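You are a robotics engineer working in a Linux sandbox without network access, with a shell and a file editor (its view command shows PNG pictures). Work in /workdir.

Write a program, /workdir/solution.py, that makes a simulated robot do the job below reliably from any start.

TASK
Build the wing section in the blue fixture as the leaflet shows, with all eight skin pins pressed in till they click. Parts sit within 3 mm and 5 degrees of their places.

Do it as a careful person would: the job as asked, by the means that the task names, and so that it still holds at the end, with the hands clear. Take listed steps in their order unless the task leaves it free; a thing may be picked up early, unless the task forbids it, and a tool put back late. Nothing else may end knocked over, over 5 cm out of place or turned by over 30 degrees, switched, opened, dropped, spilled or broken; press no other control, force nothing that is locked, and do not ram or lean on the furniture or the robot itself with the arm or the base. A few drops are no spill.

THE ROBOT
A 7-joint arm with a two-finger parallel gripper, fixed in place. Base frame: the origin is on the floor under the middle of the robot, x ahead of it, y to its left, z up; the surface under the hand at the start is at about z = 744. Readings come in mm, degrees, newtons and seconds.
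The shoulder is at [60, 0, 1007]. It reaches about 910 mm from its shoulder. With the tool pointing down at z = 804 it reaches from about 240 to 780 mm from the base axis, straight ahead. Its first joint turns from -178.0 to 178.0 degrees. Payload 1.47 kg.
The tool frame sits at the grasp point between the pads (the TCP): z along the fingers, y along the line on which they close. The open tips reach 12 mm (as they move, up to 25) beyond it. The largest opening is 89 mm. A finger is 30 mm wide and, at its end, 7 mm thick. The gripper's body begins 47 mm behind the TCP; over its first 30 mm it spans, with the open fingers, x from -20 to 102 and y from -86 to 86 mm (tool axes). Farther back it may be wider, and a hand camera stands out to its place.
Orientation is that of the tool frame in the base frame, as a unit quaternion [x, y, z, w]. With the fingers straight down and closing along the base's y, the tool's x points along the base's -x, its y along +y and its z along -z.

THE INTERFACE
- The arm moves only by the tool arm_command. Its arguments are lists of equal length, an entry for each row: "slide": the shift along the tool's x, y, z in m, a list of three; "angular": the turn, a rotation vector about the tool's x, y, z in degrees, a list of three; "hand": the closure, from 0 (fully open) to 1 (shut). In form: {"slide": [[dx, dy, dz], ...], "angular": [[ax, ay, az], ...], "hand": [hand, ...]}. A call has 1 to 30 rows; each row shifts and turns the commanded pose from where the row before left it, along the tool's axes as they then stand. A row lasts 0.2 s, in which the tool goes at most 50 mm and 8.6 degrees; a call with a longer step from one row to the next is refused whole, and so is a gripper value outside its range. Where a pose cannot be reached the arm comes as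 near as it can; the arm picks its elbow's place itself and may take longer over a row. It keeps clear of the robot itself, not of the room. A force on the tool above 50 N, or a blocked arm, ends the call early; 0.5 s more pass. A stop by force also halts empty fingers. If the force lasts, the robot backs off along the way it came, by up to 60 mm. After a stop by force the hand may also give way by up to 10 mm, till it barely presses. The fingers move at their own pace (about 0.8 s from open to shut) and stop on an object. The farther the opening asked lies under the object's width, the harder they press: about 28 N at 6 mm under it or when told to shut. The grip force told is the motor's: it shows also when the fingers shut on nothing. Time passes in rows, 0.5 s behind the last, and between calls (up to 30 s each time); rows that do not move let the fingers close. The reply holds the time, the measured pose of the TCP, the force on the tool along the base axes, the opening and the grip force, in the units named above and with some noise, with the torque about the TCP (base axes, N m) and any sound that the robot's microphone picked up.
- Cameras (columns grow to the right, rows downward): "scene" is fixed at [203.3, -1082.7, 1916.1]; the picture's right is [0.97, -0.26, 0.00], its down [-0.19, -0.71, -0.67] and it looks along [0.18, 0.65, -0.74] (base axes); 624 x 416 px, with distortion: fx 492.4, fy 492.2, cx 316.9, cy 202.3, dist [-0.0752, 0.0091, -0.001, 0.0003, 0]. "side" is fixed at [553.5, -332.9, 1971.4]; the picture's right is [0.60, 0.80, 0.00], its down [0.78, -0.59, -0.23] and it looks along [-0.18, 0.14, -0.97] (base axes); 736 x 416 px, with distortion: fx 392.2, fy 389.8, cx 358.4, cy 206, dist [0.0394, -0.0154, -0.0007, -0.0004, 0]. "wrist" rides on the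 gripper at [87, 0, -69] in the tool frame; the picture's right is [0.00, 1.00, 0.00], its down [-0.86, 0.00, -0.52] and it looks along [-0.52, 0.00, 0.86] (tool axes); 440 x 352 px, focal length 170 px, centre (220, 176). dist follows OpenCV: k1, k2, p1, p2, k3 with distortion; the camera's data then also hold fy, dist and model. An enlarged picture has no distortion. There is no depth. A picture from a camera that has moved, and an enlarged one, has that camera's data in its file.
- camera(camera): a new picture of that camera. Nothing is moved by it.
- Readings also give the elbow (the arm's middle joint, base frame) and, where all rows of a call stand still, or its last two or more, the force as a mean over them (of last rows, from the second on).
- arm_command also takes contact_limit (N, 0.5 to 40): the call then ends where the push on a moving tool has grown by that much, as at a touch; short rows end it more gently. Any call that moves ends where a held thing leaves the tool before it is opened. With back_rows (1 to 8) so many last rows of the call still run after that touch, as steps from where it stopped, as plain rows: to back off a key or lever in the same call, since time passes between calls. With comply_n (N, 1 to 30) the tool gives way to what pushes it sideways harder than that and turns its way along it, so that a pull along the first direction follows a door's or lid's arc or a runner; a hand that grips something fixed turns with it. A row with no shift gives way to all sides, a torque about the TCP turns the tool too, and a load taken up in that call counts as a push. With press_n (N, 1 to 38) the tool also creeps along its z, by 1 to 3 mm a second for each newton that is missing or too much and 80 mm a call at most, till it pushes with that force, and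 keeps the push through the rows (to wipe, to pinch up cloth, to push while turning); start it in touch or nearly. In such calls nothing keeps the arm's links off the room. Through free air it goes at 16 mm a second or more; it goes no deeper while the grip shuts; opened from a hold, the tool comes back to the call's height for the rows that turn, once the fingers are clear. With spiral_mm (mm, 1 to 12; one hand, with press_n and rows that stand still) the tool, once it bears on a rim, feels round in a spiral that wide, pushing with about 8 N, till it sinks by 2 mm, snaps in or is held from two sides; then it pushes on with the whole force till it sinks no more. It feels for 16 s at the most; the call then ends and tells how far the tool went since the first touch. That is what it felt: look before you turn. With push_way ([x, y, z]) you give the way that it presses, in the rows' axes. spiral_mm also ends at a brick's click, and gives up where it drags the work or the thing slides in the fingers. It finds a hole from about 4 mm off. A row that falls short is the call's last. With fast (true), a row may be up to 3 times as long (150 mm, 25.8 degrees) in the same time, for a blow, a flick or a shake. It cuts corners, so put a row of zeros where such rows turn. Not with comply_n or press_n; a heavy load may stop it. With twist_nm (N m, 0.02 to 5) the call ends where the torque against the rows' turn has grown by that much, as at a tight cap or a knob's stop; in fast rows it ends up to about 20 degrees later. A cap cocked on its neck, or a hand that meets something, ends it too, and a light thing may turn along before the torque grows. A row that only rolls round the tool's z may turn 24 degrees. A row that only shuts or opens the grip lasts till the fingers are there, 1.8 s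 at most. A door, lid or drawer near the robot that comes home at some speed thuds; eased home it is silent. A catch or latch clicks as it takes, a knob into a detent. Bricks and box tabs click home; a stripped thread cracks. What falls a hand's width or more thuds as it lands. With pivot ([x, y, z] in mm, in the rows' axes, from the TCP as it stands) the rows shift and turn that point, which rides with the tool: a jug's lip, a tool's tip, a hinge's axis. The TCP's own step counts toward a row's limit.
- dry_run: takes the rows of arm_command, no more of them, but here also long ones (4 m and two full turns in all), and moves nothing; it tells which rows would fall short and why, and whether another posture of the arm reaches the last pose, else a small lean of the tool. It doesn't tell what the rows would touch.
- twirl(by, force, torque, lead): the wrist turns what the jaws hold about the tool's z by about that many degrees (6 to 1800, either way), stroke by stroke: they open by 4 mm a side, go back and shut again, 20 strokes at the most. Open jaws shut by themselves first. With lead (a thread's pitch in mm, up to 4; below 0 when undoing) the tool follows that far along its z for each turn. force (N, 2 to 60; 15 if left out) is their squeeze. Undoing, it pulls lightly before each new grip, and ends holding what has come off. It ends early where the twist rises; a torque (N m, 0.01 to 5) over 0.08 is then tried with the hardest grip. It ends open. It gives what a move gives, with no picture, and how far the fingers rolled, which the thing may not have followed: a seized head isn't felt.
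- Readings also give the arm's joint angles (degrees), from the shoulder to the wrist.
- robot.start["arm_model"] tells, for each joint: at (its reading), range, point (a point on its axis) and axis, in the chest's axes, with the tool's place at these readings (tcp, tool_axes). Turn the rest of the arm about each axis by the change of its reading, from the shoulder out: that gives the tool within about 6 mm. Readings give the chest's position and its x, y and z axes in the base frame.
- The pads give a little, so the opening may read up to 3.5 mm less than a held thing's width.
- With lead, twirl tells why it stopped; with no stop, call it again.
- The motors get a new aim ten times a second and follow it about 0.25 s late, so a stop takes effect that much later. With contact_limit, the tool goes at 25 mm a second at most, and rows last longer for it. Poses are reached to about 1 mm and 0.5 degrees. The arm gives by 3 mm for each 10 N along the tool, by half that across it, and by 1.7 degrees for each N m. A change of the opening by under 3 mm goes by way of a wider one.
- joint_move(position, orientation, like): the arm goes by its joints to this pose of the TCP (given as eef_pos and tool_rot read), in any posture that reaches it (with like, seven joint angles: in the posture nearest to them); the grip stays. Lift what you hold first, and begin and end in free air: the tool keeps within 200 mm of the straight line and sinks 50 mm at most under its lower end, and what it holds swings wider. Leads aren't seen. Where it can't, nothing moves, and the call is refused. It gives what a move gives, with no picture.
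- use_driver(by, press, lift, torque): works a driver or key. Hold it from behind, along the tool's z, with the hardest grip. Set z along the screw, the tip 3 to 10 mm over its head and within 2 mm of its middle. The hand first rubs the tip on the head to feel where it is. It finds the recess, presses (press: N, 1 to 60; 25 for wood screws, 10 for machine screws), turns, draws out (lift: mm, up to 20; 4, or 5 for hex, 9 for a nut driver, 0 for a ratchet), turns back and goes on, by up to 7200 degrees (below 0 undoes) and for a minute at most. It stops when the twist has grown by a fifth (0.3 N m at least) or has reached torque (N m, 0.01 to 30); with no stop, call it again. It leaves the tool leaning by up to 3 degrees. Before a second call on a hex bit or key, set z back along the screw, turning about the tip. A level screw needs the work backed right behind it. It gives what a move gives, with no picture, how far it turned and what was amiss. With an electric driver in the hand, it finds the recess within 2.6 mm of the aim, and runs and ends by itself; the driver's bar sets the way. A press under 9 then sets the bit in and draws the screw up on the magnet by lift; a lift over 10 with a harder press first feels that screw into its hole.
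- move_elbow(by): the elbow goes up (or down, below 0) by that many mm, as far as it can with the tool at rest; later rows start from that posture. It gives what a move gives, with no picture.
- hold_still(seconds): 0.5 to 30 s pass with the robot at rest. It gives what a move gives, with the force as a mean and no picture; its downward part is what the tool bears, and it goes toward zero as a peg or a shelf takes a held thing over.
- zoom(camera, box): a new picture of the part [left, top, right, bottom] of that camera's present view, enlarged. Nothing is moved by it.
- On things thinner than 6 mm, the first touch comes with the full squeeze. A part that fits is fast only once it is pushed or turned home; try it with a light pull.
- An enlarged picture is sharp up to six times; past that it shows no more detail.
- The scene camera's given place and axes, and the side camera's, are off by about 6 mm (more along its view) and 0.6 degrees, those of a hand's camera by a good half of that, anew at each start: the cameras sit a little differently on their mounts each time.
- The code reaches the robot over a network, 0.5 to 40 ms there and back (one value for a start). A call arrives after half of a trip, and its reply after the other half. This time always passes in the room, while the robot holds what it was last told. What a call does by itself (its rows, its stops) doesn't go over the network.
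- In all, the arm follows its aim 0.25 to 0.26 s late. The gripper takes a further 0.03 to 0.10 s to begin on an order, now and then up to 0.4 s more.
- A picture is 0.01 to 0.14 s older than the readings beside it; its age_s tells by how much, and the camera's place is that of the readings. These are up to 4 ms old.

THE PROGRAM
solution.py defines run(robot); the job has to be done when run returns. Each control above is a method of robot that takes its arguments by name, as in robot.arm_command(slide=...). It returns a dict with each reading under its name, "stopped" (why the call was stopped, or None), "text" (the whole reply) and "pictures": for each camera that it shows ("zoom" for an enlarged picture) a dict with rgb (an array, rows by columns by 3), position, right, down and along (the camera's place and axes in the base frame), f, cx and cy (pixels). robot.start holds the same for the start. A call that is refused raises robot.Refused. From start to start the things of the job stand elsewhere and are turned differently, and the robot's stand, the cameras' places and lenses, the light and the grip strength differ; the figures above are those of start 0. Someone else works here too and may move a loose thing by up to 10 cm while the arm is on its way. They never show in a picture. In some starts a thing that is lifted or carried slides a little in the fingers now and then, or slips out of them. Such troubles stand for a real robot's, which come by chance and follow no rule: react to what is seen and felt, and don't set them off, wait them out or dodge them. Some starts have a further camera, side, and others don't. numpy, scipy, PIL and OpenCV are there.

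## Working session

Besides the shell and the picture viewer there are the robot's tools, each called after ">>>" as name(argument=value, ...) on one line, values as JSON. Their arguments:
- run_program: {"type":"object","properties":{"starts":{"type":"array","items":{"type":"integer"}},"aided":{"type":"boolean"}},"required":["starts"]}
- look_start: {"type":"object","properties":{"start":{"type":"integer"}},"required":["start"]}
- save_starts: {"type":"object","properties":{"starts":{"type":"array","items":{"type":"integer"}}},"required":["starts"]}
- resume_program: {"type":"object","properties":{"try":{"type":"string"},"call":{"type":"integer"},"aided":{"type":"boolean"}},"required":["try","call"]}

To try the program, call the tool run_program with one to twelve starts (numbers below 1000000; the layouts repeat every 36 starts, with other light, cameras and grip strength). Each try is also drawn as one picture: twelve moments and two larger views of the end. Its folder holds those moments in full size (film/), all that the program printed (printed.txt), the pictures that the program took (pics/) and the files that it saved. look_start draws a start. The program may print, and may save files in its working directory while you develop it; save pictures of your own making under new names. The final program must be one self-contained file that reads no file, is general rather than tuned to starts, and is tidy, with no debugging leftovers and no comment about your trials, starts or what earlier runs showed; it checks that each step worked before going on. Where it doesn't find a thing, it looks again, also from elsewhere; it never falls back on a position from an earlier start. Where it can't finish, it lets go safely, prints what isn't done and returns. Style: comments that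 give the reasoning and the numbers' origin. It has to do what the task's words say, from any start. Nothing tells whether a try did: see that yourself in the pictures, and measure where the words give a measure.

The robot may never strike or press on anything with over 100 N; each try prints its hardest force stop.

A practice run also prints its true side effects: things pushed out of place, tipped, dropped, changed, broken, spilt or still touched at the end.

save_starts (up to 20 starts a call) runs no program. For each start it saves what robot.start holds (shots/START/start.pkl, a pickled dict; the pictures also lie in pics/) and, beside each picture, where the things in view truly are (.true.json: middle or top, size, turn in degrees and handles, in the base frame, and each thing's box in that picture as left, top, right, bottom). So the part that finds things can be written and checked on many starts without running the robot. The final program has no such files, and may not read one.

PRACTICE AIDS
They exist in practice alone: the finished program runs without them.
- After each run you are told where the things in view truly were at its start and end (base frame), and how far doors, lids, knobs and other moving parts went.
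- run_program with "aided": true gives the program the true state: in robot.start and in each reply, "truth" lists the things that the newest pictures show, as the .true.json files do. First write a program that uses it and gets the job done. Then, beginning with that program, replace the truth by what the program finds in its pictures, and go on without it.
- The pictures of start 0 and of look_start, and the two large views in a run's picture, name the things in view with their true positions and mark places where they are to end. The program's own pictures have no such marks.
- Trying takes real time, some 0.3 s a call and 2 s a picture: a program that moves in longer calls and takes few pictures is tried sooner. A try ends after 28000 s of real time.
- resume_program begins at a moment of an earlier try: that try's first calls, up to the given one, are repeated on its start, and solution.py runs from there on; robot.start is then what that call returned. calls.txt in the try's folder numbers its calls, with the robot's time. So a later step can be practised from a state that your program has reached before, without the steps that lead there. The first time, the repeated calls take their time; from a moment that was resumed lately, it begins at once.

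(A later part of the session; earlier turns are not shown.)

```bash
cd /workdir; cat src/50_scene*
```

```text
# ---------------------------------------------------------------- what is where

BENCH_Z = 744  # the task's figure for the surface; the fixture's fit then measures it
CAMERA_AT = np.array([87.0, 0, -69])  # the hand camera in the tool's frame, from the task
MOUNT_SLACK = (4, 4, 6, 0.6, 0.6, 0.6)  # how far off its stated place it may sit (mm, degrees)
ON_BENCH = (10, 10, 0.3, 0.1, 0.1, 5)  # how a thing that lies flat may differ from where it was last seen


class GiveUp(Exception):
    """The job can't be finished."""


class Part:
    def __init__(self, kind, T):
        self.kind, self.T = kind, T
        self.rest = T  # where it last stood as it should: a safe place to put it back
        self.seat = None  # its seat in the fixture, once it is known to sit there
        self.lost = False  # it isn't at T any more, but likely near there

    def middle(self):
        return apply(self.T, self.kind.middle)

    def askew(self):
        """Whether it lies otherwise than where it last stood properly."""
        d = offset(self.rest, self.T)
        return norm(d[:3]) > 6 or slant(self.T[:3, 2]) > 6


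class Scene:
    """The hand camera and the model of the bench that is built from its pictures."""

    def __init__(self, robot, arm):
        self.robot, self.arm = robot, arm
        first = View(robot.start["pictures"]["wrist"])
        self.mount = inv(arm.T) @ first.T  # the camera as stated, in the tool's frame
        self.bias = np.zeros(3)  # between the camera's stated place and the tool's readings, in the base frame
        self.eye = np.eye(4)  # the camera as it really sits, against its stated pose
        self.cast = None
        self.pairs = []
        self.fixture = self.bench = self.extent = self.beyond = self.rack = self.bar = self.stand = None
        self.parts = []
        self.held = None  # the part in the fingers
        self.grip = None  # its pose in the tool's frame

    # ---- pictures

    def picture(self, of=None):
        """A picture from the hand camera, enlarged on the points `of` if there are any."""
        if of is None:
            shot = self.robot.camera(camera="wrist")["pictures"]["wrist"]
        else:
            wide = self.robot.start["pictures"]["wrist"]
            size = np.array(wide["rgb"].shape[1::-1])
            uv = Camera(self.arm.T @ self.mount @ self.eye, wide["f"], (wide["cx"], wide["cy"]), *size).project(of)
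            lo, hi = np.clip(uv.min(0) - 12, 0, size), np.clip(uv.max(0) + 12, 0, size)
            half = size / 2 * np.clip(np.max((hi - lo) / size), 0.25, 1)
            middle = np.clip((lo + hi) / 2, half, size - half)
            shot = self.robot.zoom(camera="wrist", box=np.r_[middle - half, middle + half].round().astype(int).tolist())["pictures"]["zoom"]
        view = View(shot, self.cast)
        view.stated = view.T
        self.pairs.append((self.arm.T, view.stated))
        self.place_view(view)
        devpic(self, view, shot)  #DEV
        return view

    def place_view(self, view):
        view.T = pose(-self.bias) @ view.stated @ self.eye
        view.tool = pose(-self.bias) @ view.stated @ inv(self.mount)
        view.hand = [(hand_shape(round(self.arm.gap)), view.tool)]

    def viewpoint(self, target, distance, yaw, pitch, above=14):
        """A tool pose whose camera sees the target from that far, `above` degrees over the picture's middle.

        The camera's side of the hand points to the heading yaw, and pitch tips the fingers that way.
        """
        R = (turn("z", yaw) @ turn("y", -pitch) @ turn("x", 180))[:3, :3]
        sight = self.mount[:3, :3] @ (0, -np.sin(np.radians(above)), np.cos(np.radians(above)))
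        return pose(target - R @ (CAMERA_AT + distance * sight), R)

    # ---- the model

    def bodies(self, without=()):
        fixed = [(FIXTURE, self.fixture), (DOWELS, self.fixture), (RACK, self.rack), (BAR, self.bar), (STAND, self.stand)]
        loose = [(p.kind.shape, p.T) for p in self.parts if p is not self.held and p not in without and not p.lost]
        return [(shape, T) for shape, T in fixed if T is not None] + loose

    def relief(self, frame, reach, without=()):
        return Relief(self.bodies(without) + [(BENCH, self.bench)], frame, reach)

    def fixture_guesses(self, views, around, reach, count):
        """Poses at which a blue plate of the fixture's size shows in the views."""
        grid = from_above(pose((around[0], around[1], 0)), -reach, reach, -reach, reach, 6)
        z = BENCH_Z + 12
        places = best_places(level_map(views, "blue", grid, z), grid, z, rectangle(120, 149), count)
        return [T @ shift(-11) if T[:3, 0] @ self.arm.outward(T[:3, 3]) > 0 else T @ turn("z", 180) @ shift(-11) for T in places]

    def confirm_fixture(self, view, near):
        """The fixture's pose if it is in this view. Only the combs and posts tell which way round it is."""
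        tries = []
        for guess in self.fixture_guesses([view], near, 400, 1):
            for T in (guess, guess @ shift(22) @ turn("z", 180)):
                T = fit(Shape(PLATE, 5), T, [view], (15, 15, 15, 1, 1, 4), search=(8, 5, 4))[0]
                tries.append(fit(FIXTURE, T, [view], (5, 5, 5, 1, 1, 2), search=(2.5, 2.5))[:2])
        T, score = max(tries, key=lambda t: t[1], default=(None, 0))
        devlog('confirm', [round(t[1], 2) for t in tries])  #DEV
        return pose(T[:3, 3]) @ turn("z", heading(T[:, 0])) if score > 0.65 else None

    def calibrate(self, views):
        """Fit the fixture's pose and the camera's seat on its mount together, and tie the camera to the tool's readings.

        Views from far apart fix the camera's turn; views with the hand turned and tipped fix its shift.
        """
        free = (20, 20, 15, 0, 0, 4)
        T, _, first = fit(Shape(PLATE, 5), self.fixture, views, free, search=(10, 6, 4, 2.5), eye=MOUNT_SLACK)
        T, score, second = fit(FIXTURE, T, views, free, search=(2.5,) * 4, eye=MOUNT_SLACK)
        self.eye = self.eye @ first @ second
        # stated place = reading + bias + R @ mount; the last three rows lean on the task's figures where the poses say little.
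        A = np.vstack([np.c_[tool[:3, :3], np.eye(3)] for tool, _ in self.pairs] + [0.3 * np.eye(3, 6)])
        b = np.concatenate([stated[:3, 3] - tool[:3, 3] for tool, stated in self.pairs] + [0.3 * CAMERA_AT])
        solution = np.linalg.lstsq(A, b, rcond=None)[0]
        turned = Rotation.from_matrix([tool[:3, :3].T @ stated[:3, :3] for tool, stated in self.pairs]).mean()
        self.fixture = pose(self.bias - solution[3:]) @ T
        self.bench = self.fixture @ shift(z=-12)
        self.mount, self.bias = pose(solution[:3], turned.as_matrix()), solution[3:]
        self.cast = np.median([view.wood_cast() for view in views], 0)
        for view in views:
            self.place_view(view)
            view.cast, view.maps = self.cast, {}
        devlog('calib', self.fixture[:3, 3], heading(self.fixture[:, 0]), score, offset(np.eye(4), self.eye), solution)  #DEV
        return score

    def find_bench(self, views):
        """The bench top's outline: the hull of the wood that joins up with the fixture."""
        grid = from_above(self.bench, -500, 800, -900, 900, 5)
        wood = cv2.morphologyEx((level_map(views, "wood", grid, self.bench[2, 3]) > 0.5).astype(np.uint8), cv2.MORPH_OPEN, np.ones((3, 3)))
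        patches = cv2.findContours(cv2.dilate(wood, np.ones((9, 9))), cv2.RETR_EXTERNAL, cv2.CHAIN_APPROX_SIMPLE)[0]
        if not patches:
            raise GiveUp("the bench top can't be made out")
        rim = apply(inv(self.bench), grid.on_level(max(patches, key=cv2.contourArea)[:, 0] + 0.5, self.bench[2, 3]))
        lo, hi = rim.min(0) + 20, rim.max(0) - 20  # less what it was grown by
        self.extent = x0, x1, y0, y1 = lo[0], hi[0], lo[1], hi[1]
        # The grey floor would pass for aluminium, so all that lies beyond the bench's edges is blanked out.
        far = 2000
        self.beyond = Shape([(None, box(*sides, -1, 0)) for sides in ((-far, x0 + 8, -far, far), (x1 - 8, far, -far, far),
                                                                      (-far, far, -far, y0 + 8), (-far, far, y1 - 8, far))])
        devlog('bench', np.array(self.extent))  #DEV

    def search(self, views, shape, colour, outline, height, rests, count, region=None, free=ON_BENCH, without=()):
        """Find a shape by its colour and outline at some height over the bench.

        rests: its possible poses relative to the outline. Gives (score, pose) pairs, the best first.
        """
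        grid = from_above(self.bench, *(region or self.extent), 3)
        z, known, found = self.bench[2, 3] + height, self.bodies(without), []
        field = level_map(views, colour, grid, z, known + [(self.beyond, self.bench)])
        for place in best_places(field, grid, z, outline, count):
            near = sorted(views, key=lambda v: norm(v.T[:3, 3] - place[:3, 3]) / v.f + 9 * ~v.inside(v.project(place[:3, 3]), 20))[:3]
            for rest in rests:
                T, score, _ = fit(shape, place @ shift(z=-height) @ rest, near, free, known, search=(8, 4, 2.5, 2.5))
                found.append((score, T))
        found.sort(key=lambda f: -f[0])
        devlog('search', colour, [(round(s, 2), apply(inv(self.fixture), T[:3, 3]).round()) for s, T in found[:4]])  #DEV
        return found

    def find_stand(self, views):
        """The leaflet's stand, by its white front edge behind the fixture: the one tall thing near the work."""
        rests = [turn("z", a) @ shift(-15) for a in (0, 180)]
        found = self.search(views, STAND, "white", rectangle(15, 210), 4, rests, 3, (140,) + self.extent[1:])
        self.stand = next((T for score, T in found if T[:3, 0] @ self.bench[:3, 0] > 0 and score > 0.5), None)

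    def find_holders(self, views):
        """The rack with its ribs and the bar with its pins, each fitted as one body."""
        if self.rack is None:  # seen from one side the green is smeared, so the neighbouring slots are tried too
            loaded = Shape(sum((placed(RIB_BODY, T) for T in SLOTS), RACK_BODY), 6)
            rests = [turn("z", a) @ shift(-12.5, y) for a in (0, 180) for y in (-30, 0, 30)]
            for score, T in self.search(views, loaded, "green", rectangle(112, 75), 35, rests, 1)[:1]:
                if score > 0.62:
                    self.rack = T
                    self.parts += [Part(RIB, T @ slot) for slot in SLOTS]
        if self.bar is None:
            loaded = Shape(sum((placed(PIN_BODY, T) for T in SOCKETS), BAR_BODY))
            for score, T in self.search(views, loaded, "white", rectangle(146, 14), 20, [np.eye(4)], 4)[:1]:
                if score > 0.62:
                    self.bar = T
                    self.parts += [Part(PIN, T @ socket) for socket in SOCKETS]

    def find_loose(self, views):
        """The skin, the stringers and the spars where they lie on the bench; each hides from the next search."""
        for kind, outline, height, rest in ((SKIN, np.array(SKIN_OUTLINE, float), 3, 0), (STRINGER, rectangle(122, 6), 8, 6),
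                                            (SPAR, rectangle(122, 7), 36, 0)):
            missing = len(kind.seats) - sum(p.kind is kind for p in self.parts)
            if not missing:
                continue
            for score, T in self.search(views, kind.shape, kind.colour, outline, height, [shift(z=rest)], missing + 2):
                twin = any(p.kind is kind and abs(offset(p.T, T)[1]) < 12 and norm(offset(p.T, T)[:3]) < 200 for p in self.parts)
                if missing and score > 0.55 and not twin:
                    self.parts.append(Part(kind, T))
                    missing -= 1

    def missing(self):
        return [kind.name for kind in STEPS if sum(p.kind is kind for p in self.parts) < len(kind.seats)]

    # ---- single parts

    def measure(self, part, T, frame, views, free, spread=None):
        """Fit a part to the views, starting at T. Gives its pose and the score.

        free is what it may be off by in the axes of `frame`. If the fit is doubtful, it is searched for within `spread`.
        """
        local, others = inv(frame) @ T, self.bodies([part])
        shape = part.kind.shape.placed(local)
        found, score, _ = fit(shape, frame, views, free, others, (8, 4, 2.5, 2.5, 2.5))
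        if spread is not None and score < 0.97:
            start = scan(shape, part.kind.colour, [frame], spread, views, others)[0]
            other, other_score, _ = fit(shape, start, views, free, others, (4, 2.5, 2.5, 2.5))
            if other_score > score + 0.03:
                devlog('   scanned', offset(found, other), score, other_score)  #DEV
                found, score = other, other_score
        return found @ local, score

    def portrait(self, kind, T, margin=12):
        """A picture enlarged on a part at the pose T."""
        lo, hi = kind.shape.corners.min(0) - margin, kind.shape.corners.max(0) + margin
        return self.picture(apply(T, [(x, y, z) for x in (lo[0], hi[0]) for y in (lo[1], hi[1]) for z in (lo[2], hi[2])]))

    def locate(self, part, views, region, cell):
        """Find a part in any pose within a region of the bench. Gives its pose and the score.

        The long axis of a blob of its colour gives all but the roll about that axis, which is tried in steps.
        """
        kind, others = part.kind, self.bodies([part]) + [(self.beyond, self.bench)]
        shape = kind.shape.placed(pose(-kind.middle))
        heights = self.bench[2, 3] + np.arange(cell / 2, 125, cell)
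        to_axis = inv(frame_along((0, 0, 0), np.eye(3)[kind.axis]))
        rolls = range(0, 360 // len(kind.rolls), 30)
        best = part.T, 0.0
        for blob in unexplained(views, kind.colour, others, from_above(self.bench, *region, cell), heights):
            axis = np.linalg.eigh(np.cov(blob.T))[1][:, 2] if len(blob) > 3 else np.array([1.0, 0, 0])
            guesses = [frame_along(blob.mean(0), s * axis) @ turn("z", roll) @ to_axis for s in (1, -1) for roll in rolls]
            spread = (6, 6, 12, 40, 40, 0) if kind is PIN else (40, 10, 10, 20, 6, 6)
            for start in scan(shape, kind.colour, guesses, spread, views, others, keep=3):
                T, score, _ = fit(shape, start, views, (8, 5, 5, 10, 10, 0 if kind is PIN else 5), others, (6, 4, 2.5, 2.5))
                T = T @ pose(-kind.middle)
                devlog('   blob', len(blob), apply(inv(self.fixture), T[:3, 3]).round(), T[:3, 2], score)  #DEV
                if score > best[1] and apply(T, kind.shape.points)[:, 2].min() > self.bench[2, 3] - 5:
                    best = T, score
            if best[1] > 0.85:
                break
        return self.settled(kind, best[0]), best[1]

    def laid_flat(self, kind, T):
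        """The nearest pose in which the part lies flat on the bench."""
        up = np.eye(3)[np.argmax(abs(T[2, :3]))]
        axis = np.cross(up * np.sign(T[2, :3] @ up), T[2, :3])
        flat = T @ pose(kind.middle) @ nudge(np.r_[0, 0, 0, unit(axis) * np.degrees(np.arcsin(norm(axis)))]) @ pose(-kind.middle)
        return shift(z=self.bench[2, 3] - apply(flat, kind.shape.points)[:, 2].min()) @ flat

    def settled(self, kind, T):
        """The same pose named so that the part's top points up most, and made exact if it lies flat on the bench."""
        same = [T @ turn("xyz"[kind.axis], roll) for roll in kind.rolls]
        T = max(same, key=lambda S: S[2, 2] - (kind is PIN) * S[2, 0])
        flat = self.laid_flat(kind, T)
        return flat if norm(apply(flat, kind.shape.points) - apply(T, kind.shape.points), axis=1).max() < 3.5 else T

    def on_bench(self, points, margin):
        x, y, _ = apply(inv(self.bench), points).T
        x0, x1, y0, y1 = self.extent
        return min(x.min() - x0, x1 - x.max(), y.min() - y0, y1 - y.max()) > margin

    def under_stray(self, part, points):
        """Whether another part that lies askew covers any of these points."""
        strays = [(p.kind.shape, p.T) for p in self.parts if p is not part and p.seat is None and p.askew()]
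        return bool(strays) and Relief(strays, pose(points.mean(0)), 150).room(points, 0) < 0
```

```bash
cd /workdir; cat src/60_job*
```

```text
# ---------------------------------------------------------------- the job

LOOK_HEIGHT = 110  # from this far over its grip the camera sees a whole part
CARRY = 85  # a carried part's underside goes this high over the fixture's plate: 20 over the dowels
TOUCH = 8  # N; ends a descent, well under the 16 N at which a part slides in the fingers
HOME = 4.5  # the guides stop a misplaced part 7 mm or more above its seat; its height in the hand is good to 3
# Where to try next when a part lands on its guides; their chamfers catch about 2 mm.
FEEL = [(0, 0), (0, 0), (1.5, 0), (-1.5, 0), (0, 1.5), (0, -1.5), (2, 2), (-2, -2), (2, -2), (-2, 2)]


class Grasp:
    """A plan for one part: the grip, the opening, the way up from there, and the pose to bring it to."""

    def __init__(self, part, grip, opening, up, cost):
        self.part, self.grip, self.opening, self.up, self.cost = part, grip, opening, up, cost
        self.goal = None

    def above(self, distance):
        return pose(distance * self.up) @ self.part.T @ self.grip.start


class Job:
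    def __init__(self, robot):
        self.robot = robot
        self.arm = Arm(robot)
        self.scene = Scene(robot, self.arm)
        self.width = 0  # of the held part between the pads

    # ---- getting about

    def travel(self, goal):
        """Go by the joints to a pose in free air, by way of a point further in or higher up if something is in the way."""
        arm, scene = self.arm, self.scene
        q_goal = arm.posture(goal)
        if q_goal is None:
            raise Setback("a pose is out of reach")
        route = [(goal, q_goal)]
        if scene.bench is not None:
            relief, points = scene.relief(scene.bench, 700), hand_points(np.eye(4), arm.gap)[::3]
            if scene.held:
                points = np.vstack([points, apply(scene.grip, scene.held.kind.shape.points[::2])])

            def room(legs):
                stops = [arm.joints] + [q for _, q in legs]
                return min(relief.room(apply(arm.forward(a + s * (b - a))[0], points), 12)
                           for a, b in zip(stops, stops[1:]) for s in np.linspace(0, 1, 14)[1:-1])

            middle, best = arm.forward((arm.joints + q_goal) / 2)[0], room(route)
            for inward, up in ((0, 50), (80, 20), (80, 90), (160, 40), (160, 140), (100, 220), (220, 240)):
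                if best > 8:
                    break
                via = pose(-inward * arm.outward(middle[:3, 3]) + (0, 0, up)) @ middle
                if arm.reaches(via):
                    detour = [(via, arm.posture(via)), (goal, q_goal)]
                    if room(detour) > best:
                        route, best = detour, room(detour)
            if len(route) > 1 or best < 8: devlog('route', len(route), best)  #DEV
        devdrop(self, 'travel', route)  #DEV
        for T, q in route:
            arm.swing(T, q)
            if arm.stopped:
                raise Setback("stopped on the way: " + arm.stopped)

    def look(self, target, distance, yaw, pitch):
        """Take the camera to a viewpoint, or to the nearest one that the arm reaches with room to spare."""
        arm, scene = self.arm, self.scene
        T = scene.viewpoint(target, distance, yaw, pitch)
        relief = scene.stand is not None and scene.relief(scene.bench, 700)
        for inward, up in sorted(((i, u) for i in range(-180, 400, 30) for u in (0, 50, 100, 160)), key=norm):
            at = pose(-inward * arm.outward(T[:3, 3]) + (0, 0, up)) @ T
            if arm.reaches(at) and (not relief or relief.room(hand_points(at, arm.gap), 20) > 25):
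                return self.travel(at)
        raise Setback("no viewpoint is within reach")

    # ---- finding things

    def find_fixture(self):
        """The start's pictures give places to look at; failing those, the camera sweeps the space in front of the robot."""
        scene, arm = self.scene, self.arm
        views = [View(picture) for picture in self.robot.start["pictures"].values()]
        places = [T[:3, 3] for T in scene.fixture_guesses(views, (400, 0), 650, 2)]
        places = [p for p in places if 250 < norm(p[:2]) < 850]
        places += [apply(turn("z", a), (480, 0, BENCH_Z)) for a in (0, 45, -45, 90, -90)]
        arm.fingers(0)  # shut fingers hide least
        for place in places:
            self.look(place, 420, heading(arm.outward(place)), 12)
            view = scene.picture()
            scene.fixture = scene.confirm_fixture(view, place)
            if scene.fixture is not None:
                return view
        raise GiveUp("the blue fixture is nowhere to be seen")

    def survey(self):
        """Look the bench over from above the stand's top, then the fixture from close by, and list the parts."""
        scene = self.scene
        views = [self.find_fixture()]
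        F, yaw = scene.fixture, heading(scene.fixture[:, 0])
        for y in (420, 200, -200, -420):
            self.look(apply(F, (110, y, -12)), 440, yaw, 16)
            views += [scene.picture(), scene.picture(apply(F, [(-180, y, 0), (220, y, 0)]))]
        scene.calibrate(views)
        scene.find_bench(views)
        scene.find_stand(views)
        for turned, pitch in ((0, 15), (90, -13), (-90, -13), (0, -13)):
            self.look(apply(scene.fixture, (10, 0, 0)), 290, yaw + turned, pitch)
            views.append(scene.picture(apply(scene.fixture, FIXTURE.corners)))
        if scene.calibrate(views) < 0.7:
            raise GiveUp("the fixture doesn't match its pictures well enough to work on")
        scene.find_holders(views)
        scene.find_loose(views)
        for x, y in ((0, -400), (0, 420), (280, -400), (280, 420), (-60, -200), (-60, 200)):
            if scene.missing():
                self.look(apply(F, (x, y, -12)), 400, yaw, 5 + x / 12)
                views += [scene.picture(), scene.picture(apply(F, [(x - 180, y, 0), (x + 180, y, 0)]))]
                scene.find_bench(views)
                scene.find_holders(views)
                scene.find_loose(views)
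        if scene.missing():
            raise GiveUp("not found: " + ", ".join(scene.missing()))

    def views_of(self, target, distance, radius):
        """Pictures of a spot from four sides, each some 30 degrees off the vertical where the arm allows."""
        yaw, views = heading(self.arm.outward(target)), []
        around = target + radius * np.array([(1, 0, 0), (-1, 0, 0), (0, 1, 0), (0, -1, 0)])
        for turned, pitch in ((70, -12), (0, -10), (0, 30), (-70, -12)):
            self.look(target, distance, yaw + turned, pitch)
            views.append(self.scene.picture(around))
        return views

    def hunt(self, part):
        """Search for a lost part: where it was last known, then all over the bench; and measure it from close by."""
        scene, kind = self.scene, part.kind
        self.arm.fingers(0)
        radius = 50 if kind is PIN else 150
        x, y, _ = apply(inv(scene.bench), part.middle())
        views = self.views_of(apply(scene.bench, (x, y, 20)), 330, radius + 100)
        T, score = scene.locate(part, views, (x - 240, x + 240, y - 240, y + 240), 3)
        for everywhere in (False, True):
            if everywhere:
                views = []
                for x, y in [(x, y) for y in (-450, -150, 150, 450) for x in ((-40, 200) if y % 600 == 150 else (200, -40))]:
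                    self.look(apply(scene.bench, (x, y, 0)), 400, heading(scene.bench[:, 0]), 5 + x / 12)
                    views.append(scene.picture())
                T, score = scene.locate(part, views, scene.extent, 4)
            if score > 0.3:
                x, y, z = apply(inv(scene.bench), apply(T, kind.middle))
                close = self.views_of(apply(scene.bench, (x, y, z)), 170 + radius / 2, radius)
                T, score = scene.locate(part, close, (x - radius, x + radius, y - radius, y + radius), 2 if kind is PIN else 3)
                devlog('hunt', kind.name, apply(inv(scene.fixture), T[:3, 3]), T[:3, 2], score); devtruth(self, part, T)  #DEV
                if score > 0.6:
                    part.T, part.lost = T, False
                    if slant(T[:3, 2]) < 0.1 and kind not in (RIB, PIN):
                        part.rest = T
                    return
        raise GiveUp(f"a {kind.name} has gone astray and can't be found")

    # ---- taking a part

    def awkwardness(self, T):
        """A cost for a hand that is tilted, or turned away from the pose with its camera outward."""
        turned = heading(T[..., 0]) - heading(self.arm.outward(T[..., :3, 3]))
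        return slant(-T[..., 2]) / 8 + abs((turned + 180) % 360 - 180) / 200

    def grasps(self, parts, grips, without=()):
        """All ways to take one of these parts for which the hand has room and reach, the best first."""
        arm, scene, options, reliefs, ready = self.arm, self.scene, [], {}, []
        for part in parts:  # one that lies askew goes first, as it may be in the way
            if not scene.under_stray(part, apply(part.T, part.kind.ridge)) or part.askew():
                starts = part.T @ np.array([grip.start for grip in grips])
                costs = self.awkwardness(starts) - 20 * part.askew()
                options += [(cost + grip.cost, part, grip) for cost, grip, lean in zip(costs, grips, slant(-starts[..., 2])) if lean < 63]
        for cost, part, grip in sorted(options, key=lambda option: option[0]):
            while ready and ready[0].cost <= cost:
                yield ready.pop(0)
            T = part.T @ grip.start
            if not arm.stretches_to(T):
                continue
            # The hand comes the steepest way that keeps the part between the open fingers.
            up = unit(np.round(25 * ((0, 0, 1) - T[2, 1] * T[:3, 1])) / 25)
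            key = part, *up
            if key not in reliefs:
                reliefs[key] = scene.relief(frame_along(part.middle(), up), 300, without)
            # (opening to spare, room beside the fingers, cost): a finger's place is good to 1.5 mm.
            for spare, margin, penalty in ((14, 5, 0), (10, 3, 0.5), (7, 2, 1.5), (5, 1, 3.5)):
                opening = min(grip.span + spare, FULL_GAP)
                if reliefs[key].room(hand_points(T, opening), margin) > 0.5:
                    if arm.reaches(T) and arm.reaches(pose(LOOK_HEIGHT * up) @ T):
                        ready = sorted(ready + [Grasp(part, grip, opening, up, cost + penalty)], key=lambda grasp: grasp.cost)
                    break
        yield from ready

    def plan(self, parts, seat, without=()):
        """The best way to take one of these parts so that the hand also has room at the seat."""
        arm, scene, kind, best, best_cost = self.arm, self.scene, parts[0].kind, None, np.inf
        parts = [p for p in parts if not scene.under_stray(without[0] if without else p, apply(seat, kind.ridge - (0, 0, kind.top)))]
        at_seat = {part: scene.relief(level(seat), 260, [part, *without]) for part in parts}
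        for grasp in self.grasps(parts, kind.grips, without):
            if grasp.cost >= best_cost:
                break
            for same in kind.turns:
                there = seat @ same @ grasp.grip.T
                short = self.shortfall(at_seat[grasp.part], there, grasp.grip.width)
                cost = grasp.cost + (short > 0) + self.awkwardness(there) / 2
                if short <= kind.early and cost < best_cost and arm.reaches(there) and arm.reaches(shift(z=70) @ there):
                    best, best_cost, grasp.goal = grasp, cost, seat @ same
        return best

    def places_for(self, grasp):
        """Where a part might be moved to, the nearest first, each with the poses that it passes on the bench."""
        scene, part, kind = self.scene, grasp.part, grasp.part.kind
        if grasp.grip.drag:
            for distance in (30, 60, 100, 150):
                for way in circle(0, 0, 1, 12):
                    yield [shift(*(s * way)) @ part.T for s in range(5, distance + 1, 5)]
            return
        flat = scene.laid_flat(kind, part.T)
        flat = shift(*-apply(flat, kind.middle)[:2]) @ flat
        if abs(flat[2, 1]) > 0.9:  # on its side: with its top edge over the rack's end, a finger gets under that edge
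            edge = turn("z", 90 - heading(flat[:, 2])) @ flat
            yield [scene.rack @ shift(10, 92 - kind.top + kind.middle[2], 21.5 - scene.bench[2, 3]) @ edge]
        x0, x1, y0, y1 = scene.extent
        spots = [apply(scene.bench, (x, y, 0))[:2] for x in np.arange(x0, x1, 50) for y in np.arange(y0, y1, 50)]
        for spot in sorted(spots, key=lambda spot: norm(spot - part.middle()[:2])):
            for yaw in (0, 45, -45, 90, -90, 135, -135, 180):
                yield [shift(*spot) @ turn("z", yaw) @ flat]

    def plan_aside(self, parts, seat):
        """For parts that can't be taken as they lie: a way to move one to where it can be, or else out of the way."""
        arm, scene, kind, fallback = self.arm, self.scene, parts[0].kind, None
        for part in sorted(parts, key=lambda p: not p.askew()):
            relief, trials = scene.relief(scene.bench, 700, [part]), 0
            for grasp in islice(self.grasps([part], kind.handles + kind.grips * part.askew()), 4):
                for path in self.places_for(grasp):
                    goal, T = path[-1], path[-1] @ grasp.grip.T
                    points = apply(goal, kind.shape.points)
                    margin = 3 if grasp.grip.drag else 15
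                    if not (arm.stretches_to(T) and scene.on_bench(points, 40) and relief.room(points, margin) > -1
                            and all(relief.room(np.vstack([apply(S, kind.shape.points), hand_points(S @ grasp.grip.T, grasp.opening)]), 0) > -1
                                    for S in path) and arm.reaches(T) and arm.reaches(shift(z=100) @ T)):
                        continue
                    grasp = copy(grasp)
                    grasp.goal, trials = goal, trials + 1
                    if self.plan([Part(kind, goal)], seat, [part]):
                        return grasp
                    if part.askew() and not grasp.grip.drag and apply(part.T, kind.shape.points)[:, 2].max() > scene.bench[2, 3] + 16:
                        fallback = fallback or grasp
                    if trials % 15 == 0:
                        break
        return fallback

    @staticmethod
    def shortfall(relief, T, width):
        """How far above the pose T the hand has to stop, to have room for letting go."""
        return max(0, 1.5 - relief.room(hand_points(T, width + 7), 2))

    def approach(self, kind, seat):
        """Hover over the part to take and measure it there; it may have been moved since it was last seen.

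        Gives the grasp, and whether it leads to the seat or only to a better place on the bench.
        """
        scene = self.scene
        for _ in range(3):
            loose = [p for p in scene.parts if p.kind is kind and p.seat is None]
            direct = self.plan(loose, seat)
            grasp = direct or self.plan_aside(loose, seat)
            if grasp is None:
                raise GiveUp(f"there is no way to take the next {kind.name}")
            part = grasp.part
            devgrasp(self, grasp, direct)  #DEV
            self.travel(grasp.above(LOOK_HEIGHT))
            self.arm.fingers(grasp.opening)
            if part.askew():  # it was just measured from four sides
                free, spread = (1, 1, 0.3, 0.3, 0.3, 0.5), None
            else:
                free = {PIN: (3, 3, 0.3, 1, 1, 0), RIB: (10, 3, 0.3, 1.5, 0.1, 1)}.get(kind, ON_BENCH)
                spread = None if kind in (PIN, RIB) else (60, 10, 0, 0, 0, 3)
            T, score = scene.measure(part, part.T, level(part.T), [scene.portrait(kind, part.T)], free, spread)
            moved = norm(offset(part.T, T)[:3])
            devlog('hover', kind.name, offset(part.T, T), score); devtruth(self, part, T)  #DEV
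            if score < (0.5 if part.askew() else 0.72):
                part.lost = True
                raise Setback(f"a {kind.name} is not where it was")
            part.rest, part.T = part.rest if part.askew() else T, T
            if moved < 3:
                return grasp, direct is not None
        raise Setback(f"the {kind.name}'s place is uncertain")

    def take(self, grasp):
        """Come down, grip, and see that the part is between the fingers as planned."""
        arm, scene, part, grip = self.arm, self.scene, grasp.part, grasp.grip
        try:
            part.lost = True  # till it is known to be in the hand
            arm.move(grasp.above(60))
            if not arm.move(grasp.above(0), step=10, contact_limit=TOUCH) and norm(offset(grasp.above(0), arm.T)[:3]) > 2.5:
                raise Setback(f"the fingers met something on the way down to a {part.kind.name}")
            if grip.sink and not arm.stopped:
                arm.move(grasp.above(-grip.sink), step=1, contact_limit=3)
            # The pads square the part up and centre it; only its shift and tilt between them stay as they were.
            slip = offset(grasp.above(0), arm.T) * (1, 0, 1, 0, 1, 0)
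            if grip.span > grip.width:  # slowly, so that the part has time to turn
                arm.fingers(grip.width + 3, rows=round((grip.span - grip.width) / 4))
            arm.fingers(0)
            devlog('grasped', arm.gap, arm.force, slip)  #DEV
            if abs(arm.gap - grip.width) > 3.5:
                raise Setback(f"the fingers shut to {arm.gap} mm, not on the {part.kind.name}")
            scene.held, scene.grip, self.width = part, inv(grip.T @ nudge(slip)), grip.width
            if self.measure_hold() > (10 if grip.span == grip.width else 25):
                raise Setback(f"the {part.kind.name} does not lie between the fingers as planned")
        except Setback:
            scene.held = None
            arm.fingers(grasp.opening)
            arm.move(pose(70 * grasp.up) @ arm.aim)
            raise
        part.lost = False

    def lift(self, grasp):
        arm = self.arm
        arm.move(pose(15 * grasp.up) @ arm.aim, step=8)
        self.check_hold()
        arm.rise(self.climb(arm.aim))
        devdrop(self, 'lift')  #DEV
        self.check_hold()

    def move_aside(self, grasp):
        """Drag or carry the held part to its goal on the bench."""
        arm, scene, part = self.arm, self.scene, grasp.part
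        if grasp.grip.drag:
            arm.move(pose(grasp.goal[:3, 3] - part.T[:3, 3] + (0, 0, 1)) @ arm.aim, step=5, contact_limit=15)
        else:
            self.lift(grasp)
            self.carry_over(grasp.goal)
            arm.move(shift(z=12) @ grasp.goal @ inv(scene.grip), step=12)
            arm.rise(-25, step=3, contact_limit=4)
        self.let_go()
        part.lost = True

    def climb(self, T):
        """How far the tool must rise from T for the held part to clear the work. Pins stand 40 mm over the skin."""
        scene = self.scene
        lowest = min(apply(T @ scene.grip, scene.held.kind.shape.points)[:, 2].min(), hand_points(T, self.width)[:, 2].min())
        return max(15, scene.fixture[2, 3] + CARRY + 20 * (scene.held.kind is PIN) - lowest)

    def check_hold(self):
        if self.arm.gap < self.width - 3.5:
            raise Setback(f"the {self.scene.held.kind.name} slipped out of the fingers")

    def measure_hold(self):
        """See how the part sits in the fingers, and tell by how many mm that has changed.

        The pads fix three of its six freedoms: it can slide along the tool's x and z and turn about y.
        """
        scene, part = self.scene, self.scene.held
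        self.check_hold()
        view = scene.portrait(part.kind, self.arm.T @ scene.grip, margin=5)
        pads, before = view.tool @ shift(z=18), view.tool @ scene.grip
        free = (3, 0.3, 2, 0.15, 2, 2 if part.kind is SKIN else 0.15)
        spread = (6, 0, 8, 0, 30, 0) if part.kind is PIN else (50, 0, 8, 0, 15, 10 * (part.kind is SKIN))
        T, score = scene.measure(part, before, pads, [view], free, spread)
        devlog('hold', offset(pads, T @ inv(before) @ pads), score); devtruth(self, part, T)  #DEV
        scene.grip = inv(view.tool) @ T
        return norm(apply(T, part.kind.middle) - apply(before, part.kind.middle))

    # ---- setting it in

    def carry_over(self, target):
        home = target @ inv(self.scene.grip)
        self.travel(shift(z=self.climb(home)) @ home)
        self.measure_hold()

    def lower(self, target):
        """Bring the held part down into its guides, feeling about where it lands on them. Tells whether it got in."""
        arm, scene, kind = self.arm, self.scene, self.scene.held.kind
        relief = scene.relief(level(target), 260)
        self.carry_over(target)
        arm.snapped = False
        for dx, dy in FEEL:
            home = target @ shift(dx, dy) @ inv(scene.grip)
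            short = self.shortfall(relief, home, self.width)
            arm.move(shift(z=kind.lead + 7) @ home, step=12)
            self.check_hold()
            arm.move(shift(z=short or -4) @ home, step=4, contact_limit=TOUCH)
            self.check_hold()
            if kind is PIN and not short and offset(target, arm.T @ scene.grip)[2] < 7:
                for _ in range(2):  # its last 3 mm take about 10 N, and the snap itself may end a push
                    arm.move(shift(z=-8) @ home, step=2, contact_limit=14)
                    devlog('push', offset(target, arm.T @ scene.grip), arm.force, bool(arm.stopped))  #DEV
                    if arm.force[2] > 8:
                        break
            if arm.snapped:
                return True
            self.measure_hold()
            d = offset(target, arm.T @ scene.grip)
            devlog('in', (dx, dy), d, 'short', short, arm.force, bool(arm.stopped))  #DEV
            if d[2] < min(short, kind.early) + HOME and slant((arm.T @ scene.grip)[:3, 2]) < (10 if kind is PIN else 3):
                return True
            arm.move(shift(z=kind.lead + 7) @ home, step=6)
            self.measure_hold()
        return False

    def let_go(self):
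        arm, scene = self.arm, self.scene
        scene.held.T = arm.T @ scene.grip
        arm.fingers(self.width + 7)
        scene.held = None
        arm.rise(20, step=8)
        arm.rise(max(15, scene.fixture[2, 3] + 130 - hand_points(arm.aim, arm.gap)[:, 2].min()))

    def press(self, part, point, force):
        """Push down on a point of a part with the shut finger tips."""
        arm = self.arm
        arm.fingers(0)
        poses = [level(part.T) @ turn("z", a) @ fingers_down() for a in (0, 180)]
        T = pose(point - part.T[:3, 3]) @ min(poses, key=self.awkwardness)
        self.travel(shift(z=45) @ T)
        arm.move(shift(z=8) @ T, step=12)
        arm.move(shift(z=-22) @ T, step=3, contact_limit=force)
        devlog('press', offset(T, arm.T), arm.force, bool(arm.stopped))  #DEV
        arm.move(shift(z=70) @ T, step=15)

    def inspect(self, part, seat):
        """Look at a part in its seat from aside, where its height shows. Gives its offset, or None if it isn't there."""
        arm, scene, kind = self.arm, self.scene, part.kind
        arm.fingers(0)
        if kind is PIN:
            self.look(apply(seat, kind.middle), 170, heading(arm.outward(seat[:3, 3])), -15)
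        else:
            poses = [seat @ turn("z", a) @ shift(0, y, 130) @ fingers_down() for a in (0, 180) for y in (-100, 100)]
            relief = scene.relief(scene.bench, 400)
            poses = [T for T in poses if arm.reaches(T) and relief.room(hand_points(T, 0), 20) > 25]
            self.travel(min(poses, key=lambda T: abs(arm.posture(T) - arm.joints).max()))
        free = (0.7, 0.7, 4, 2, 2, 0) if kind is PIN else (2, 0.5, 5, 1, 3, 0.3)
        part.T, score = scene.measure(part, seat, seat, [scene.portrait(kind, seat)], free, (4, 1, 20, 0, 8, 0))
        d = offset(seat, part.T)
        devlog('seated', kind.name, d, score); devtruth(self, part)  #DEV
        return d if score > 0.65 and norm(d[:2]) < 3 else None

    def push_home(self, part, seat):
        """See that a part that is in its guides is right down, and push it where it is not."""
        kind = part.kind
        for pushes in range(4):
            d = self.inspect(part, seat)
            if d is None:
                break
            # A pitch of 1 degree lifts the end of a long part by 2 mm.
            if (d[2] < 1 and (self.arm.snapped or pushes > 1)) if kind is PIN else d[2] + 2 * abs(d[4]) < 2.5:
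                part.T = part.seat = seat
                return
            along = 0 if kind is PIN else np.clip(-20 * d[4], -45, 45)
            self.press(part, apply(part.T, (along, 35 * (kind is SKIN), kind.top)), 20 + 5 * pushes if kind is PIN else 15)
        part.lost = True
        raise Setback(f"the {kind.name} does not sit in its place")

    def tidy_up(self):
        """After a setback: put a part that is still held back where it stood, or else note where it fell."""
        arm, scene, part = self.arm, self.scene, self.scene.held
        if part is None:
            return
        try:
            self.check_hold()
            arm.rise(self.climb(arm.aim))
            rests = [part.rest @ same for same in part.kind.turns if arm.reaches(part.rest @ same @ inv(scene.grip))]
            if rests:
                self.lower(min(rests, key=lambda rest: self.awkwardness(rest @ inv(scene.grip))))
            arm.rise(-150, step=10, contact_limit=TOUCH)  # never let go in the air
            self.let_go()
        except Setback:
            if arm.gap > self.width - 3.5:
                arm.rise(-150, step=10, contact_limit=TOUCH)
            self.let_go()
        part.lost = True

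    def fit_in(self, kind, seat):
        """Fill one seat, whatever goes wrong on the way."""
        scene = self.scene
        for _ in range(12):
            try:
                for part in scene.parts:
                    if part.lost:
                        self.hunt(part)
                loose = [(p, seat @ same) for p in scene.parts if p.kind is kind and p.seat is None for same in kind.turns]
                part, there = min(loose, key=lambda pair: norm(offset(pair[1], pair[0].T)))
                d = offset(there, part.T)
                if norm(d[:2]) > 3 or slant(part.T[:3, 2]) > 8 or d[2] > kind.lead - 2:
                    grasp, direct = self.approach(kind, seat)
                    self.take(grasp)
                    if not direct:
                        self.move_aside(grasp)
                        continue
                    part, there = grasp.part, grasp.goal
                    self.lift(grasp)
                    if not self.lower(there):
                        raise Setback(f"the {kind.name} won't go into its place")
                    self.let_go()
                return self.push_home(part, there)
            except Setback as why:
                print(f"Trying again: {why}")
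                devlog('SETBACK', why)  #DEV
                self.tidy_up()
        raise GiveUp(f"a {kind.name} could not be put in")

    def build(self):
        self.survey()
        for kind in STEPS:
            if devstop(self, kind): return  #DEV
            for seat in kind.seats:
                self.fit_in(kind, self.scene.fixture @ seat)


def run(robot):
    job = Job(robot)
    try:
        job.build()
    except (GiveUp, Setback) as why:
        print("Not finished:", why)
    job.arm.rise(60)
```

```bash
cd /workdir; cat dev/devtools.py; echo ------; cat dev/t5.py; echo ------; cat dev/lib.py; echo -----; cat dev/lg.sh; ls dev runs
```

```text
# ---- dev only
import pickle,re
np.set_printoptions(suppress=True,linewidth=220,precision=2)
DEV=dict(t=0,n=0,f=None,pics=[])
def devlog(*a):
    s=re.sub(r'[ ()\[\]]+|\.(?=[,\]])',' ',' '.join(('%.2f'%x if isinstance(x,float) else str(x)) for x in a).replace('np.float64','').replace('array','')).replace(' ,',',')
    if DEV.get('echo'): print(s); return
    if DEV['f'] is None: DEV['f']=open('log.txt','w')
    DEV['f'].write('%.1f %s\n'%(DEV['t'],s)); DEV['f'].flush()
def devnote(arm,r):
    DEV['t']=r['time_s']; DEV['truth']=r.get('truth')
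    skip=('time_s','eef_pos','tool_rot','contact_force','wrist_torque','finger_gap','gripper_force','joint angles','elbow','chest position','chest axes',"joints allow a turn about the tool's z of",'mean force','stops so far')
    ex=[l for l in r['text'].split('\n') if l.split(':')[0] not in skip and 'as much as was asked' not in l]
    if ex: devlog('   TEXT',ex)
def devpic(scene,view,shot):
    DEV['n']+=1
    if scene.fixture is not None:
        pickle.dump(dict(t=DEV['t'],shot={k:v for k,v in shot.items() if k!='rgb'},T=view.T,tool=view.tool,gap=scene.arm.gap,cast=view.cast,fixture=scene.fixture,rack=scene.rack,bar=scene.bar,stand=scene.stand,
          parts=[(p.kind.name,p.T,p.seat is not None,p is scene.held) for p in scene.parts],grip=scene.grip,mount=scene.mount,eye=scene.eye,bias=scene.bias,n=DEV['n']),open('views.pkl','ab'))
def devtruth(job,part,T=None):
    T=part.T if T is None else T
    L=[t for t in DEV.get('truth') or [] if t['name'].split()[-1].replace('panel','skin')==part.kind.name]
    if L:
        c=apply(T,{'rib':(11.3,0,25),'spar':(0,0,18),'stringer':(0,0,0),'skin':(0,0,14.5),'pin':(0,0,11.4)}[part.kind.name])
        t=min(L,key=lambda t:norm(t['centre']-c)); devlog('      truth-est',T[:3,:3].T@(t['centre']-c),t['yaw'],t['tilt'])
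def devgrasp(job,g,direct):
    F=inv(job.scene.fixture); d=offset(g.grip.T,g.grip.start)
    devlog('plan' if direct else 'ASIDE', g.part.kind.name, apply(F,g.part.T[:3,3]).round(), 'grip', g.grip.T[:3,3].round(), 'z', g.grip.T[:3,2].round(1), 'w', g.grip.width, 'roll', round(norm(d[3:])), 'slant', round(float(slant(-g.above(0)[:3,2]))), 'open', round(g.opening), 'cost', float(g.cost), *(() if direct else ('drag' if g.grip.drag else 'carry', apply(F,g.goal[:3,3]).round())))
DROP=dict(kinds=None,p=0,most=0,n=0)
def devsetup(job):
    if 'rng' not in DROP:
        seed=int(abs(np.sum(job.robot.start['pictures']['wrist']['rgb'].astype(np.int64))))+DROP.get('salt',0); DROP['rng']=np.random.default_rng(seed)
        if DROP['kinds']: DROP['kind']=DROP['kinds'][DROP['rng'].integers(len(DROP['kinds']))]; devlog('DROPS',DROP['kind'])
def devstop(job,kind):
    devsetup(job)
    if DROP['kinds'] and DROP.get('stop',True):
        names=[k.name for k in STEPS]
        return names.index(kind.name)>max(names.index(k) for k in DROP['kind'].split())
def devdrop(job,where,route=None):
    part=job.scene.held
    if not DROP['kinds'] or part is None or part.kind.name not in DROP['kind'].split() or DROP['n']>=DROP['most']: return
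    if id(part) in DROP.setdefault('done',[]) or DROP['rng'].random()>DROP['p']*(0.5 if where=='lift' else 1): return
    arm=job.arm; DROP['n']+=1; DROP['done'].append(id(part))
    if route:
        s=DROP['rng'].uniform(.1,1); q=arm.joints+s*(route[0][1]-arm.joints); T=arm.forward(q)[0]; arm.swing(T,q)
    devlog('DROP',part.kind.name,where,apply(inv(job.scene.fixture),(arm.T@job.scene.grip)[:3,3]).round())
    arm.fingers(job.width+DROP['rng'].uniform(3,8)); arm.fingers(0); job.check_hold()
------
exec(open('dev/lib.py').read())
def rjob(run,k=-1):
    R=runviews(run); sc=rscene(R[k]); job=Job(FakeRobot(0)); sc.arm=job.arm; job.scene=sc; sc.extent=(-202,380,-612,582); return job,sc
if __name__=='__main__':
    job,sc=rjob('011_start17')
    part=[p for p in sc.parts if p.kind is RIB and p.seat is None and abs(p.T[2,2])<.5][0]; part.rest=sc.rack@SLOTS[3]
    for p in sc.parts:
        if p.kind is RIB and p is not part: p.seat=p.T
    for g in islice(job.grasps([part],RIB.grips),6): devgrasp(job,g,True)
    seat=sc.fixture@shift(0,96,0)
    t=time.time(); g=job.plan([part],seat); print(time.time()-t); devgrasp(job,g,True)
    t=time.time(); g=job.plan_aside([part],seat); print(time.time()-t); devgrasp(job,g,False)
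    job,sc=rjob('011_start5'); P=[p for p in sc.parts if p.kind is STRINGER and p.T[2,3]<760]; seat=sc.fixture@STRINGER.seats[1]
    t=time.time(); g=job.plan(P,seat); print(time.time()-t,g);  g=job.plan_aside(P,seat); print(time.time()-t); devgrasp(job,g,False)
    P=[p for p in sc.parts if p.kind is SPAR][:1]; P[0].seat=None; seat=P[0].T; P[0].T=sc.laid_flat(SPAR,sc.bench@shift(0,-220,7)@turn('x',90))
    t=time.time(); g=job.plan(P,seat); print(time.time()-t,g);  g=job.plan_aside(P,seat); print(time.time()-t); devgrasp(job,g,False)
    P[0].T=g.goal; devgrasp(job,job.plan(P,seat),True)
------
import glob,pickle,time,sys
for f in sorted(glob.glob("/workdir/src/*.py"))+["/workdir/dev/devtools.py"]: exec(compile(open(f).read(),f,"exec"))
DEV["echo"]=True
from PIL import Image
np.set_printoptions(suppress=True,linewidth=200,precision=2)
def meta(s): return pickle.load(open(f'/workdir/runs/009_start{s}/meta.pkl','rb'))
def draw(v,bodies,z=2,others=(),box=None):
    im=cv2.resize(v.rgb.clip(0,255).astype(np.uint8),None,fx=z,fy=z,interpolation=cv2.INTER_CUBIC)
    hid=cv2.dilate(v.render(list(others)+v.hand)[0],np.ones((3,3)))
    for sh,T in bodies:
        k,n,found,w=v.edges(sh,T,hid,2.5); uv=v.project(apply(T,sh.points[k])); e=np.sum((found-uv)*n,1)
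        for p,ee,ww in zip(uv,e,w):
            c=(0,255,0) if abs(ee)<0.8 and ww>0.2 else (255,0,255) if ww>0.2 else (255,255,0)
            cv2.circle(im,(int((p[0]*z-.5)*16),int((p[1]*z-.5)*16)),12,c,-1,cv2.LINE_AA,4)
    return im if box is None else im[box[1]*z:box[3]*z,box[0]*z:box[2]*z]
def show(ims,cols=2,f='/workdir/pics/s1.png'):
    h=max(i.shape[0] for i in ims); w=max(i.shape[1] for i in ims); A=np.zeros((h*((len(ims)+cols-1)//cols),w*cols,3),np.uint8)
    for k,i in enumerate(ims): A[k//cols*h:k//cols*h+i.shape[0],k%cols*w:k%cols*w+i.shape[1]]=i
    Image.fromarray(A).save(f)
def W0(M):
    ribs=[t for m in M[:6] for t in m['truth'] if t['name']=='wing rib']; yaw=ribs[0]['yaw']+90
    c=np.unique([t['centre'] for t in ribs],axis=0).mean(0)
    T=pose(c)@turn('z',yaw)@shift(-1,-265.5,0); T[2,3]=752; return T
import json
X0=nudge(np.array([-0.28,-0.55,-4.63,-0.058,0.026,-0.171]))
def load(f,E=X0):
    if not f.endswith('png'): f=glob.glob(f'/workdir/runs/{f[:3]}_start0/pics/{f[4:]}_*.png')[0]
    c=json.load(open(f[:-4]+'.json')); c['rgb']=np.array(Image.open(f).convert('RGB')); v=View(c); v.T=v.T@E; return v
def fitdims(make,par,sets,free,eye,search=(2.5,)*6,sig=2.0,others=()):
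    # sets: list of [T, views]
    names=list(par); x0=np.array([par[n] for n in names],float); x=x0.copy(); n=len(x); moved=np.zeros((len(sets),12))
    pr=1/np.maximum(np.r_[free,eye],1e-4)**2; Es=[np.eye(4) for _ in sets]
    for reach in search:
        sh=make(**dict(zip(names,x))); D=[]
        for i in range(n):
            for eps in (1e-4,-1e-4):
                y=x.copy(); y[i]+=eps; P=make(**dict(zip(names,y))).points
                if P.shape==sh.points.shape: break
            D.append((P-sh.points)/eps)
        D=np.array(D); N=n+12*len(sets); H=np.zeros((N,N)); b=np.zeros(N); es=[]
        for si,(T,V) in enumerate(sets):
            for v in V:
                hid=cv2.dilate(v.render(list(others)+v.hand)[0],np.ones((3,3)))
                k,normal,found,weight=v.edges(sh,T,hid,reach); C=inv(v.T)@T; Q=apply(C,sh.points[k])
                if not len(k): continue
                g=v.f/Q[:,2:]*np.c_[normal,-np.sum(normal*Q[:,:2],1)/Q[:,2]]; h=g@C[:3,:3]
                J=np.zeros((len(k),N)); J[:,:n]=np.einsum('nkd,kd->kn',D[:,k],h)
                J[:,n+12*si:n+12*si+12]=np.c_[h,np.radians(np.cross(sh.points[k],h)),-g,-np.radians(np.cross(Q,g))]
                e=np.sum(normal*(found-v.pixels(Q)),1); w=weight/(1+(e/(reach/2.5))**2)**2/0.3**2; es.append(e[weight>0.2])
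                H+=J.T@(w[:,None]*J); b+=J.T@(w*e)
        P=np.r_[np.full(n,1/sig**2),np.tile(pr,len(sets))]; H+=np.diag(P); b-=P*np.r_[x-x0,moved.ravel()]
        d=np.linalg.solve(H,b); x+=d[:n]; dd=d[n:].reshape(-1,12); moved+=dd
        for si,S in enumerate(sets):
            S[0]=S[0]@nudge(dd[si,:6]); Es[si]=Es[si]@nudge(dd[si,6:])
            for v in S[1]: v.T=v.T@nudge(dd[si,6:])
    e=np.concatenate(es); sd=np.sqrt(np.diag(np.linalg.inv(H)))[:n]
    print({k:(round(a,2),round(s,2)) for k,a,s in zip(names,x.tolist(),sd.tolist())},'med',np.median(abs(e)).round(3),'in',np.mean(abs(e)<0.8).round(2))
    return dict(zip(names,x)),sh,Es
try: CAL=pickle.load(open('/workdir/dev/cal.pkl','rb'))
except Exception: CAL={}
def cv(s,tag,n=None):
    out=[]
    for m in meta(s):
        if m['tag'].startswith(tag):
            v=View(m['pic'],CAL[s][2]); v.T=v.T@CAL[s][1]; v.m=m; v.tool=pose(m['p'],m['R']); out.append(v)
    return out if n is None else out[n]
def l0(n): 
    v=load(n,CAL[0][1]); v.cast=CAL[0][2]; return v
def layout(s):
    th=[]
    for c in ('scene','side','wrist'):
        try: th+=json.load(open(f'/workdir/shots/{s}/pics/000_{c}.true.json'))['things']
        except Exception: pass
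    U={(t['name'],)+tuple(t['centre']):t for t in th}; th=list(U.values())
    ribs=[t for t in th if t['name']=='wing rib']; yaw=ribs[0]['yaw']+90
    T=pose(np.mean([t['centre'] for t in ribs],0))@turn('z',yaw)@shift(-1,-265.5,0); T[2,3]=752
    return T,yaw,th
def ortho(v,T,xr,yr,z=0,s=1.,grid=50):
    x=np.arange(xr[1],xr[0],-1/s); y=np.arange(yr[1],yr[0],-1/s)
    P=np.stack(np.broadcast_arrays(x[:,None],y[None],z),-1); uv=v.project(apply(T,P)); im=(sample(v.rgb,uv)*v.inside(uv)[...,None]).astype(np.uint8)
    if grid:
        for a in np.arange(np.ceil(xr[0]/grid)*grid,xr[1],grid): r=int((xr[1]-a)*s); im[r:r+1,::3]=(255,0,255); cv2.putText(im,'%d'%a,(1,r),0,.35,(255,255,0))
        for a in np.arange(np.ceil(yr[0]/grid)*grid,yr[1],grid): r=int((yr[1]-a)*s); im[::3,r:r+1]=(255,0,255); cv2.putText(im,'%d'%a,(r,10),0,.35,(255,255,0))
    return im
class FakeRobot:
    def __init__(s,n): s.start=pickle.load(open(f'/workdir/shots/{n}/start.pkl','rb'))
def fake(n):
    r=FakeRobot(n); a=Arm(r); return r,a,Scene(r,a)
KINDS={k.name:k for k in STEPS}
def runviews(run):
    """records of a run with their View and Scene"""
    import os
    d=f'/workdir/runs/{run}'; R=[]; f=open(d+'/views.pkl','rb')
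    while True:
        try: R.append(pickle.load(f))
        except EOFError: break
    files=sorted(p for p in glob.glob(d+'/pics/*.png') if not os.path.basename(p).startswith('000'))
    for r in R: r['file']=files[r['n']-1] if r['n']<=len(files) else None
    return R
def rview(r):
    sh=dict(r['shot']); sh['rgb']=np.array(Image.open(r['file']).convert('RGB')); v=View(sh,r['cast']); v.T=r['T']; v.tool=r['tool']; v.hand=[(hand_shape(round(r['gap'])),v.tool)]; return v
def rscene(r):
    _,a,sc=fake(0); sc.fixture=r['fixture']; sc.bench=sc.fixture@shift(z=-12); sc.rack,sc.bar,sc.stand=r['rack'],r['bar'],r['stand']; sc.mount,sc.eye,sc.bias,sc.grip=r['mount'],r['eye'],r['bias'],r['grip']
    for n,T,seated,held in r['parts']:
        p=Part(KINDS[n],T); p.seat=T if seated else None; sc.parts.append(p)
        if held: sc.held=p
    return sc
-----
#!/bin/bash
# usage: lg.sh run_start  [grep -E pattern]
sed -e 's/stopped in row \([0-9]*\): the force on the tool changed.*/STOP/' /workdir/runs/$1/log.txt | grep -E "${2:-.}" | cut -c1-${3:-170}
dev:
a2.py
aided.py
ba.py
base.py
build.sh
c1.py
c2.py
c3.py
cal.pkl
cal.py
collect.py
devtools.py
f1.py
f2.py
f3.py
f4.py
f5.py
f6.py
f7.py
f8.py
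l1.py
l2.py
l3.py
l4.py
lg.sh
lib.py
m1.py
m2.py
m3.py
m4.py
sheet.py
t1.py
t2.py
t3.py
t4.py
t5.py
tools.py

runs:
002_start0
003_start0
004_start0
005_start0
006_start0
007_start0
008_start9
009_start1
009_start13
009_start2
009_start4
009_start7
009_start8
010_start0
010_start1
010_start2
010_start8
011_start1
011_start17
011_start2
011_start4
011_start5
011_start8
```

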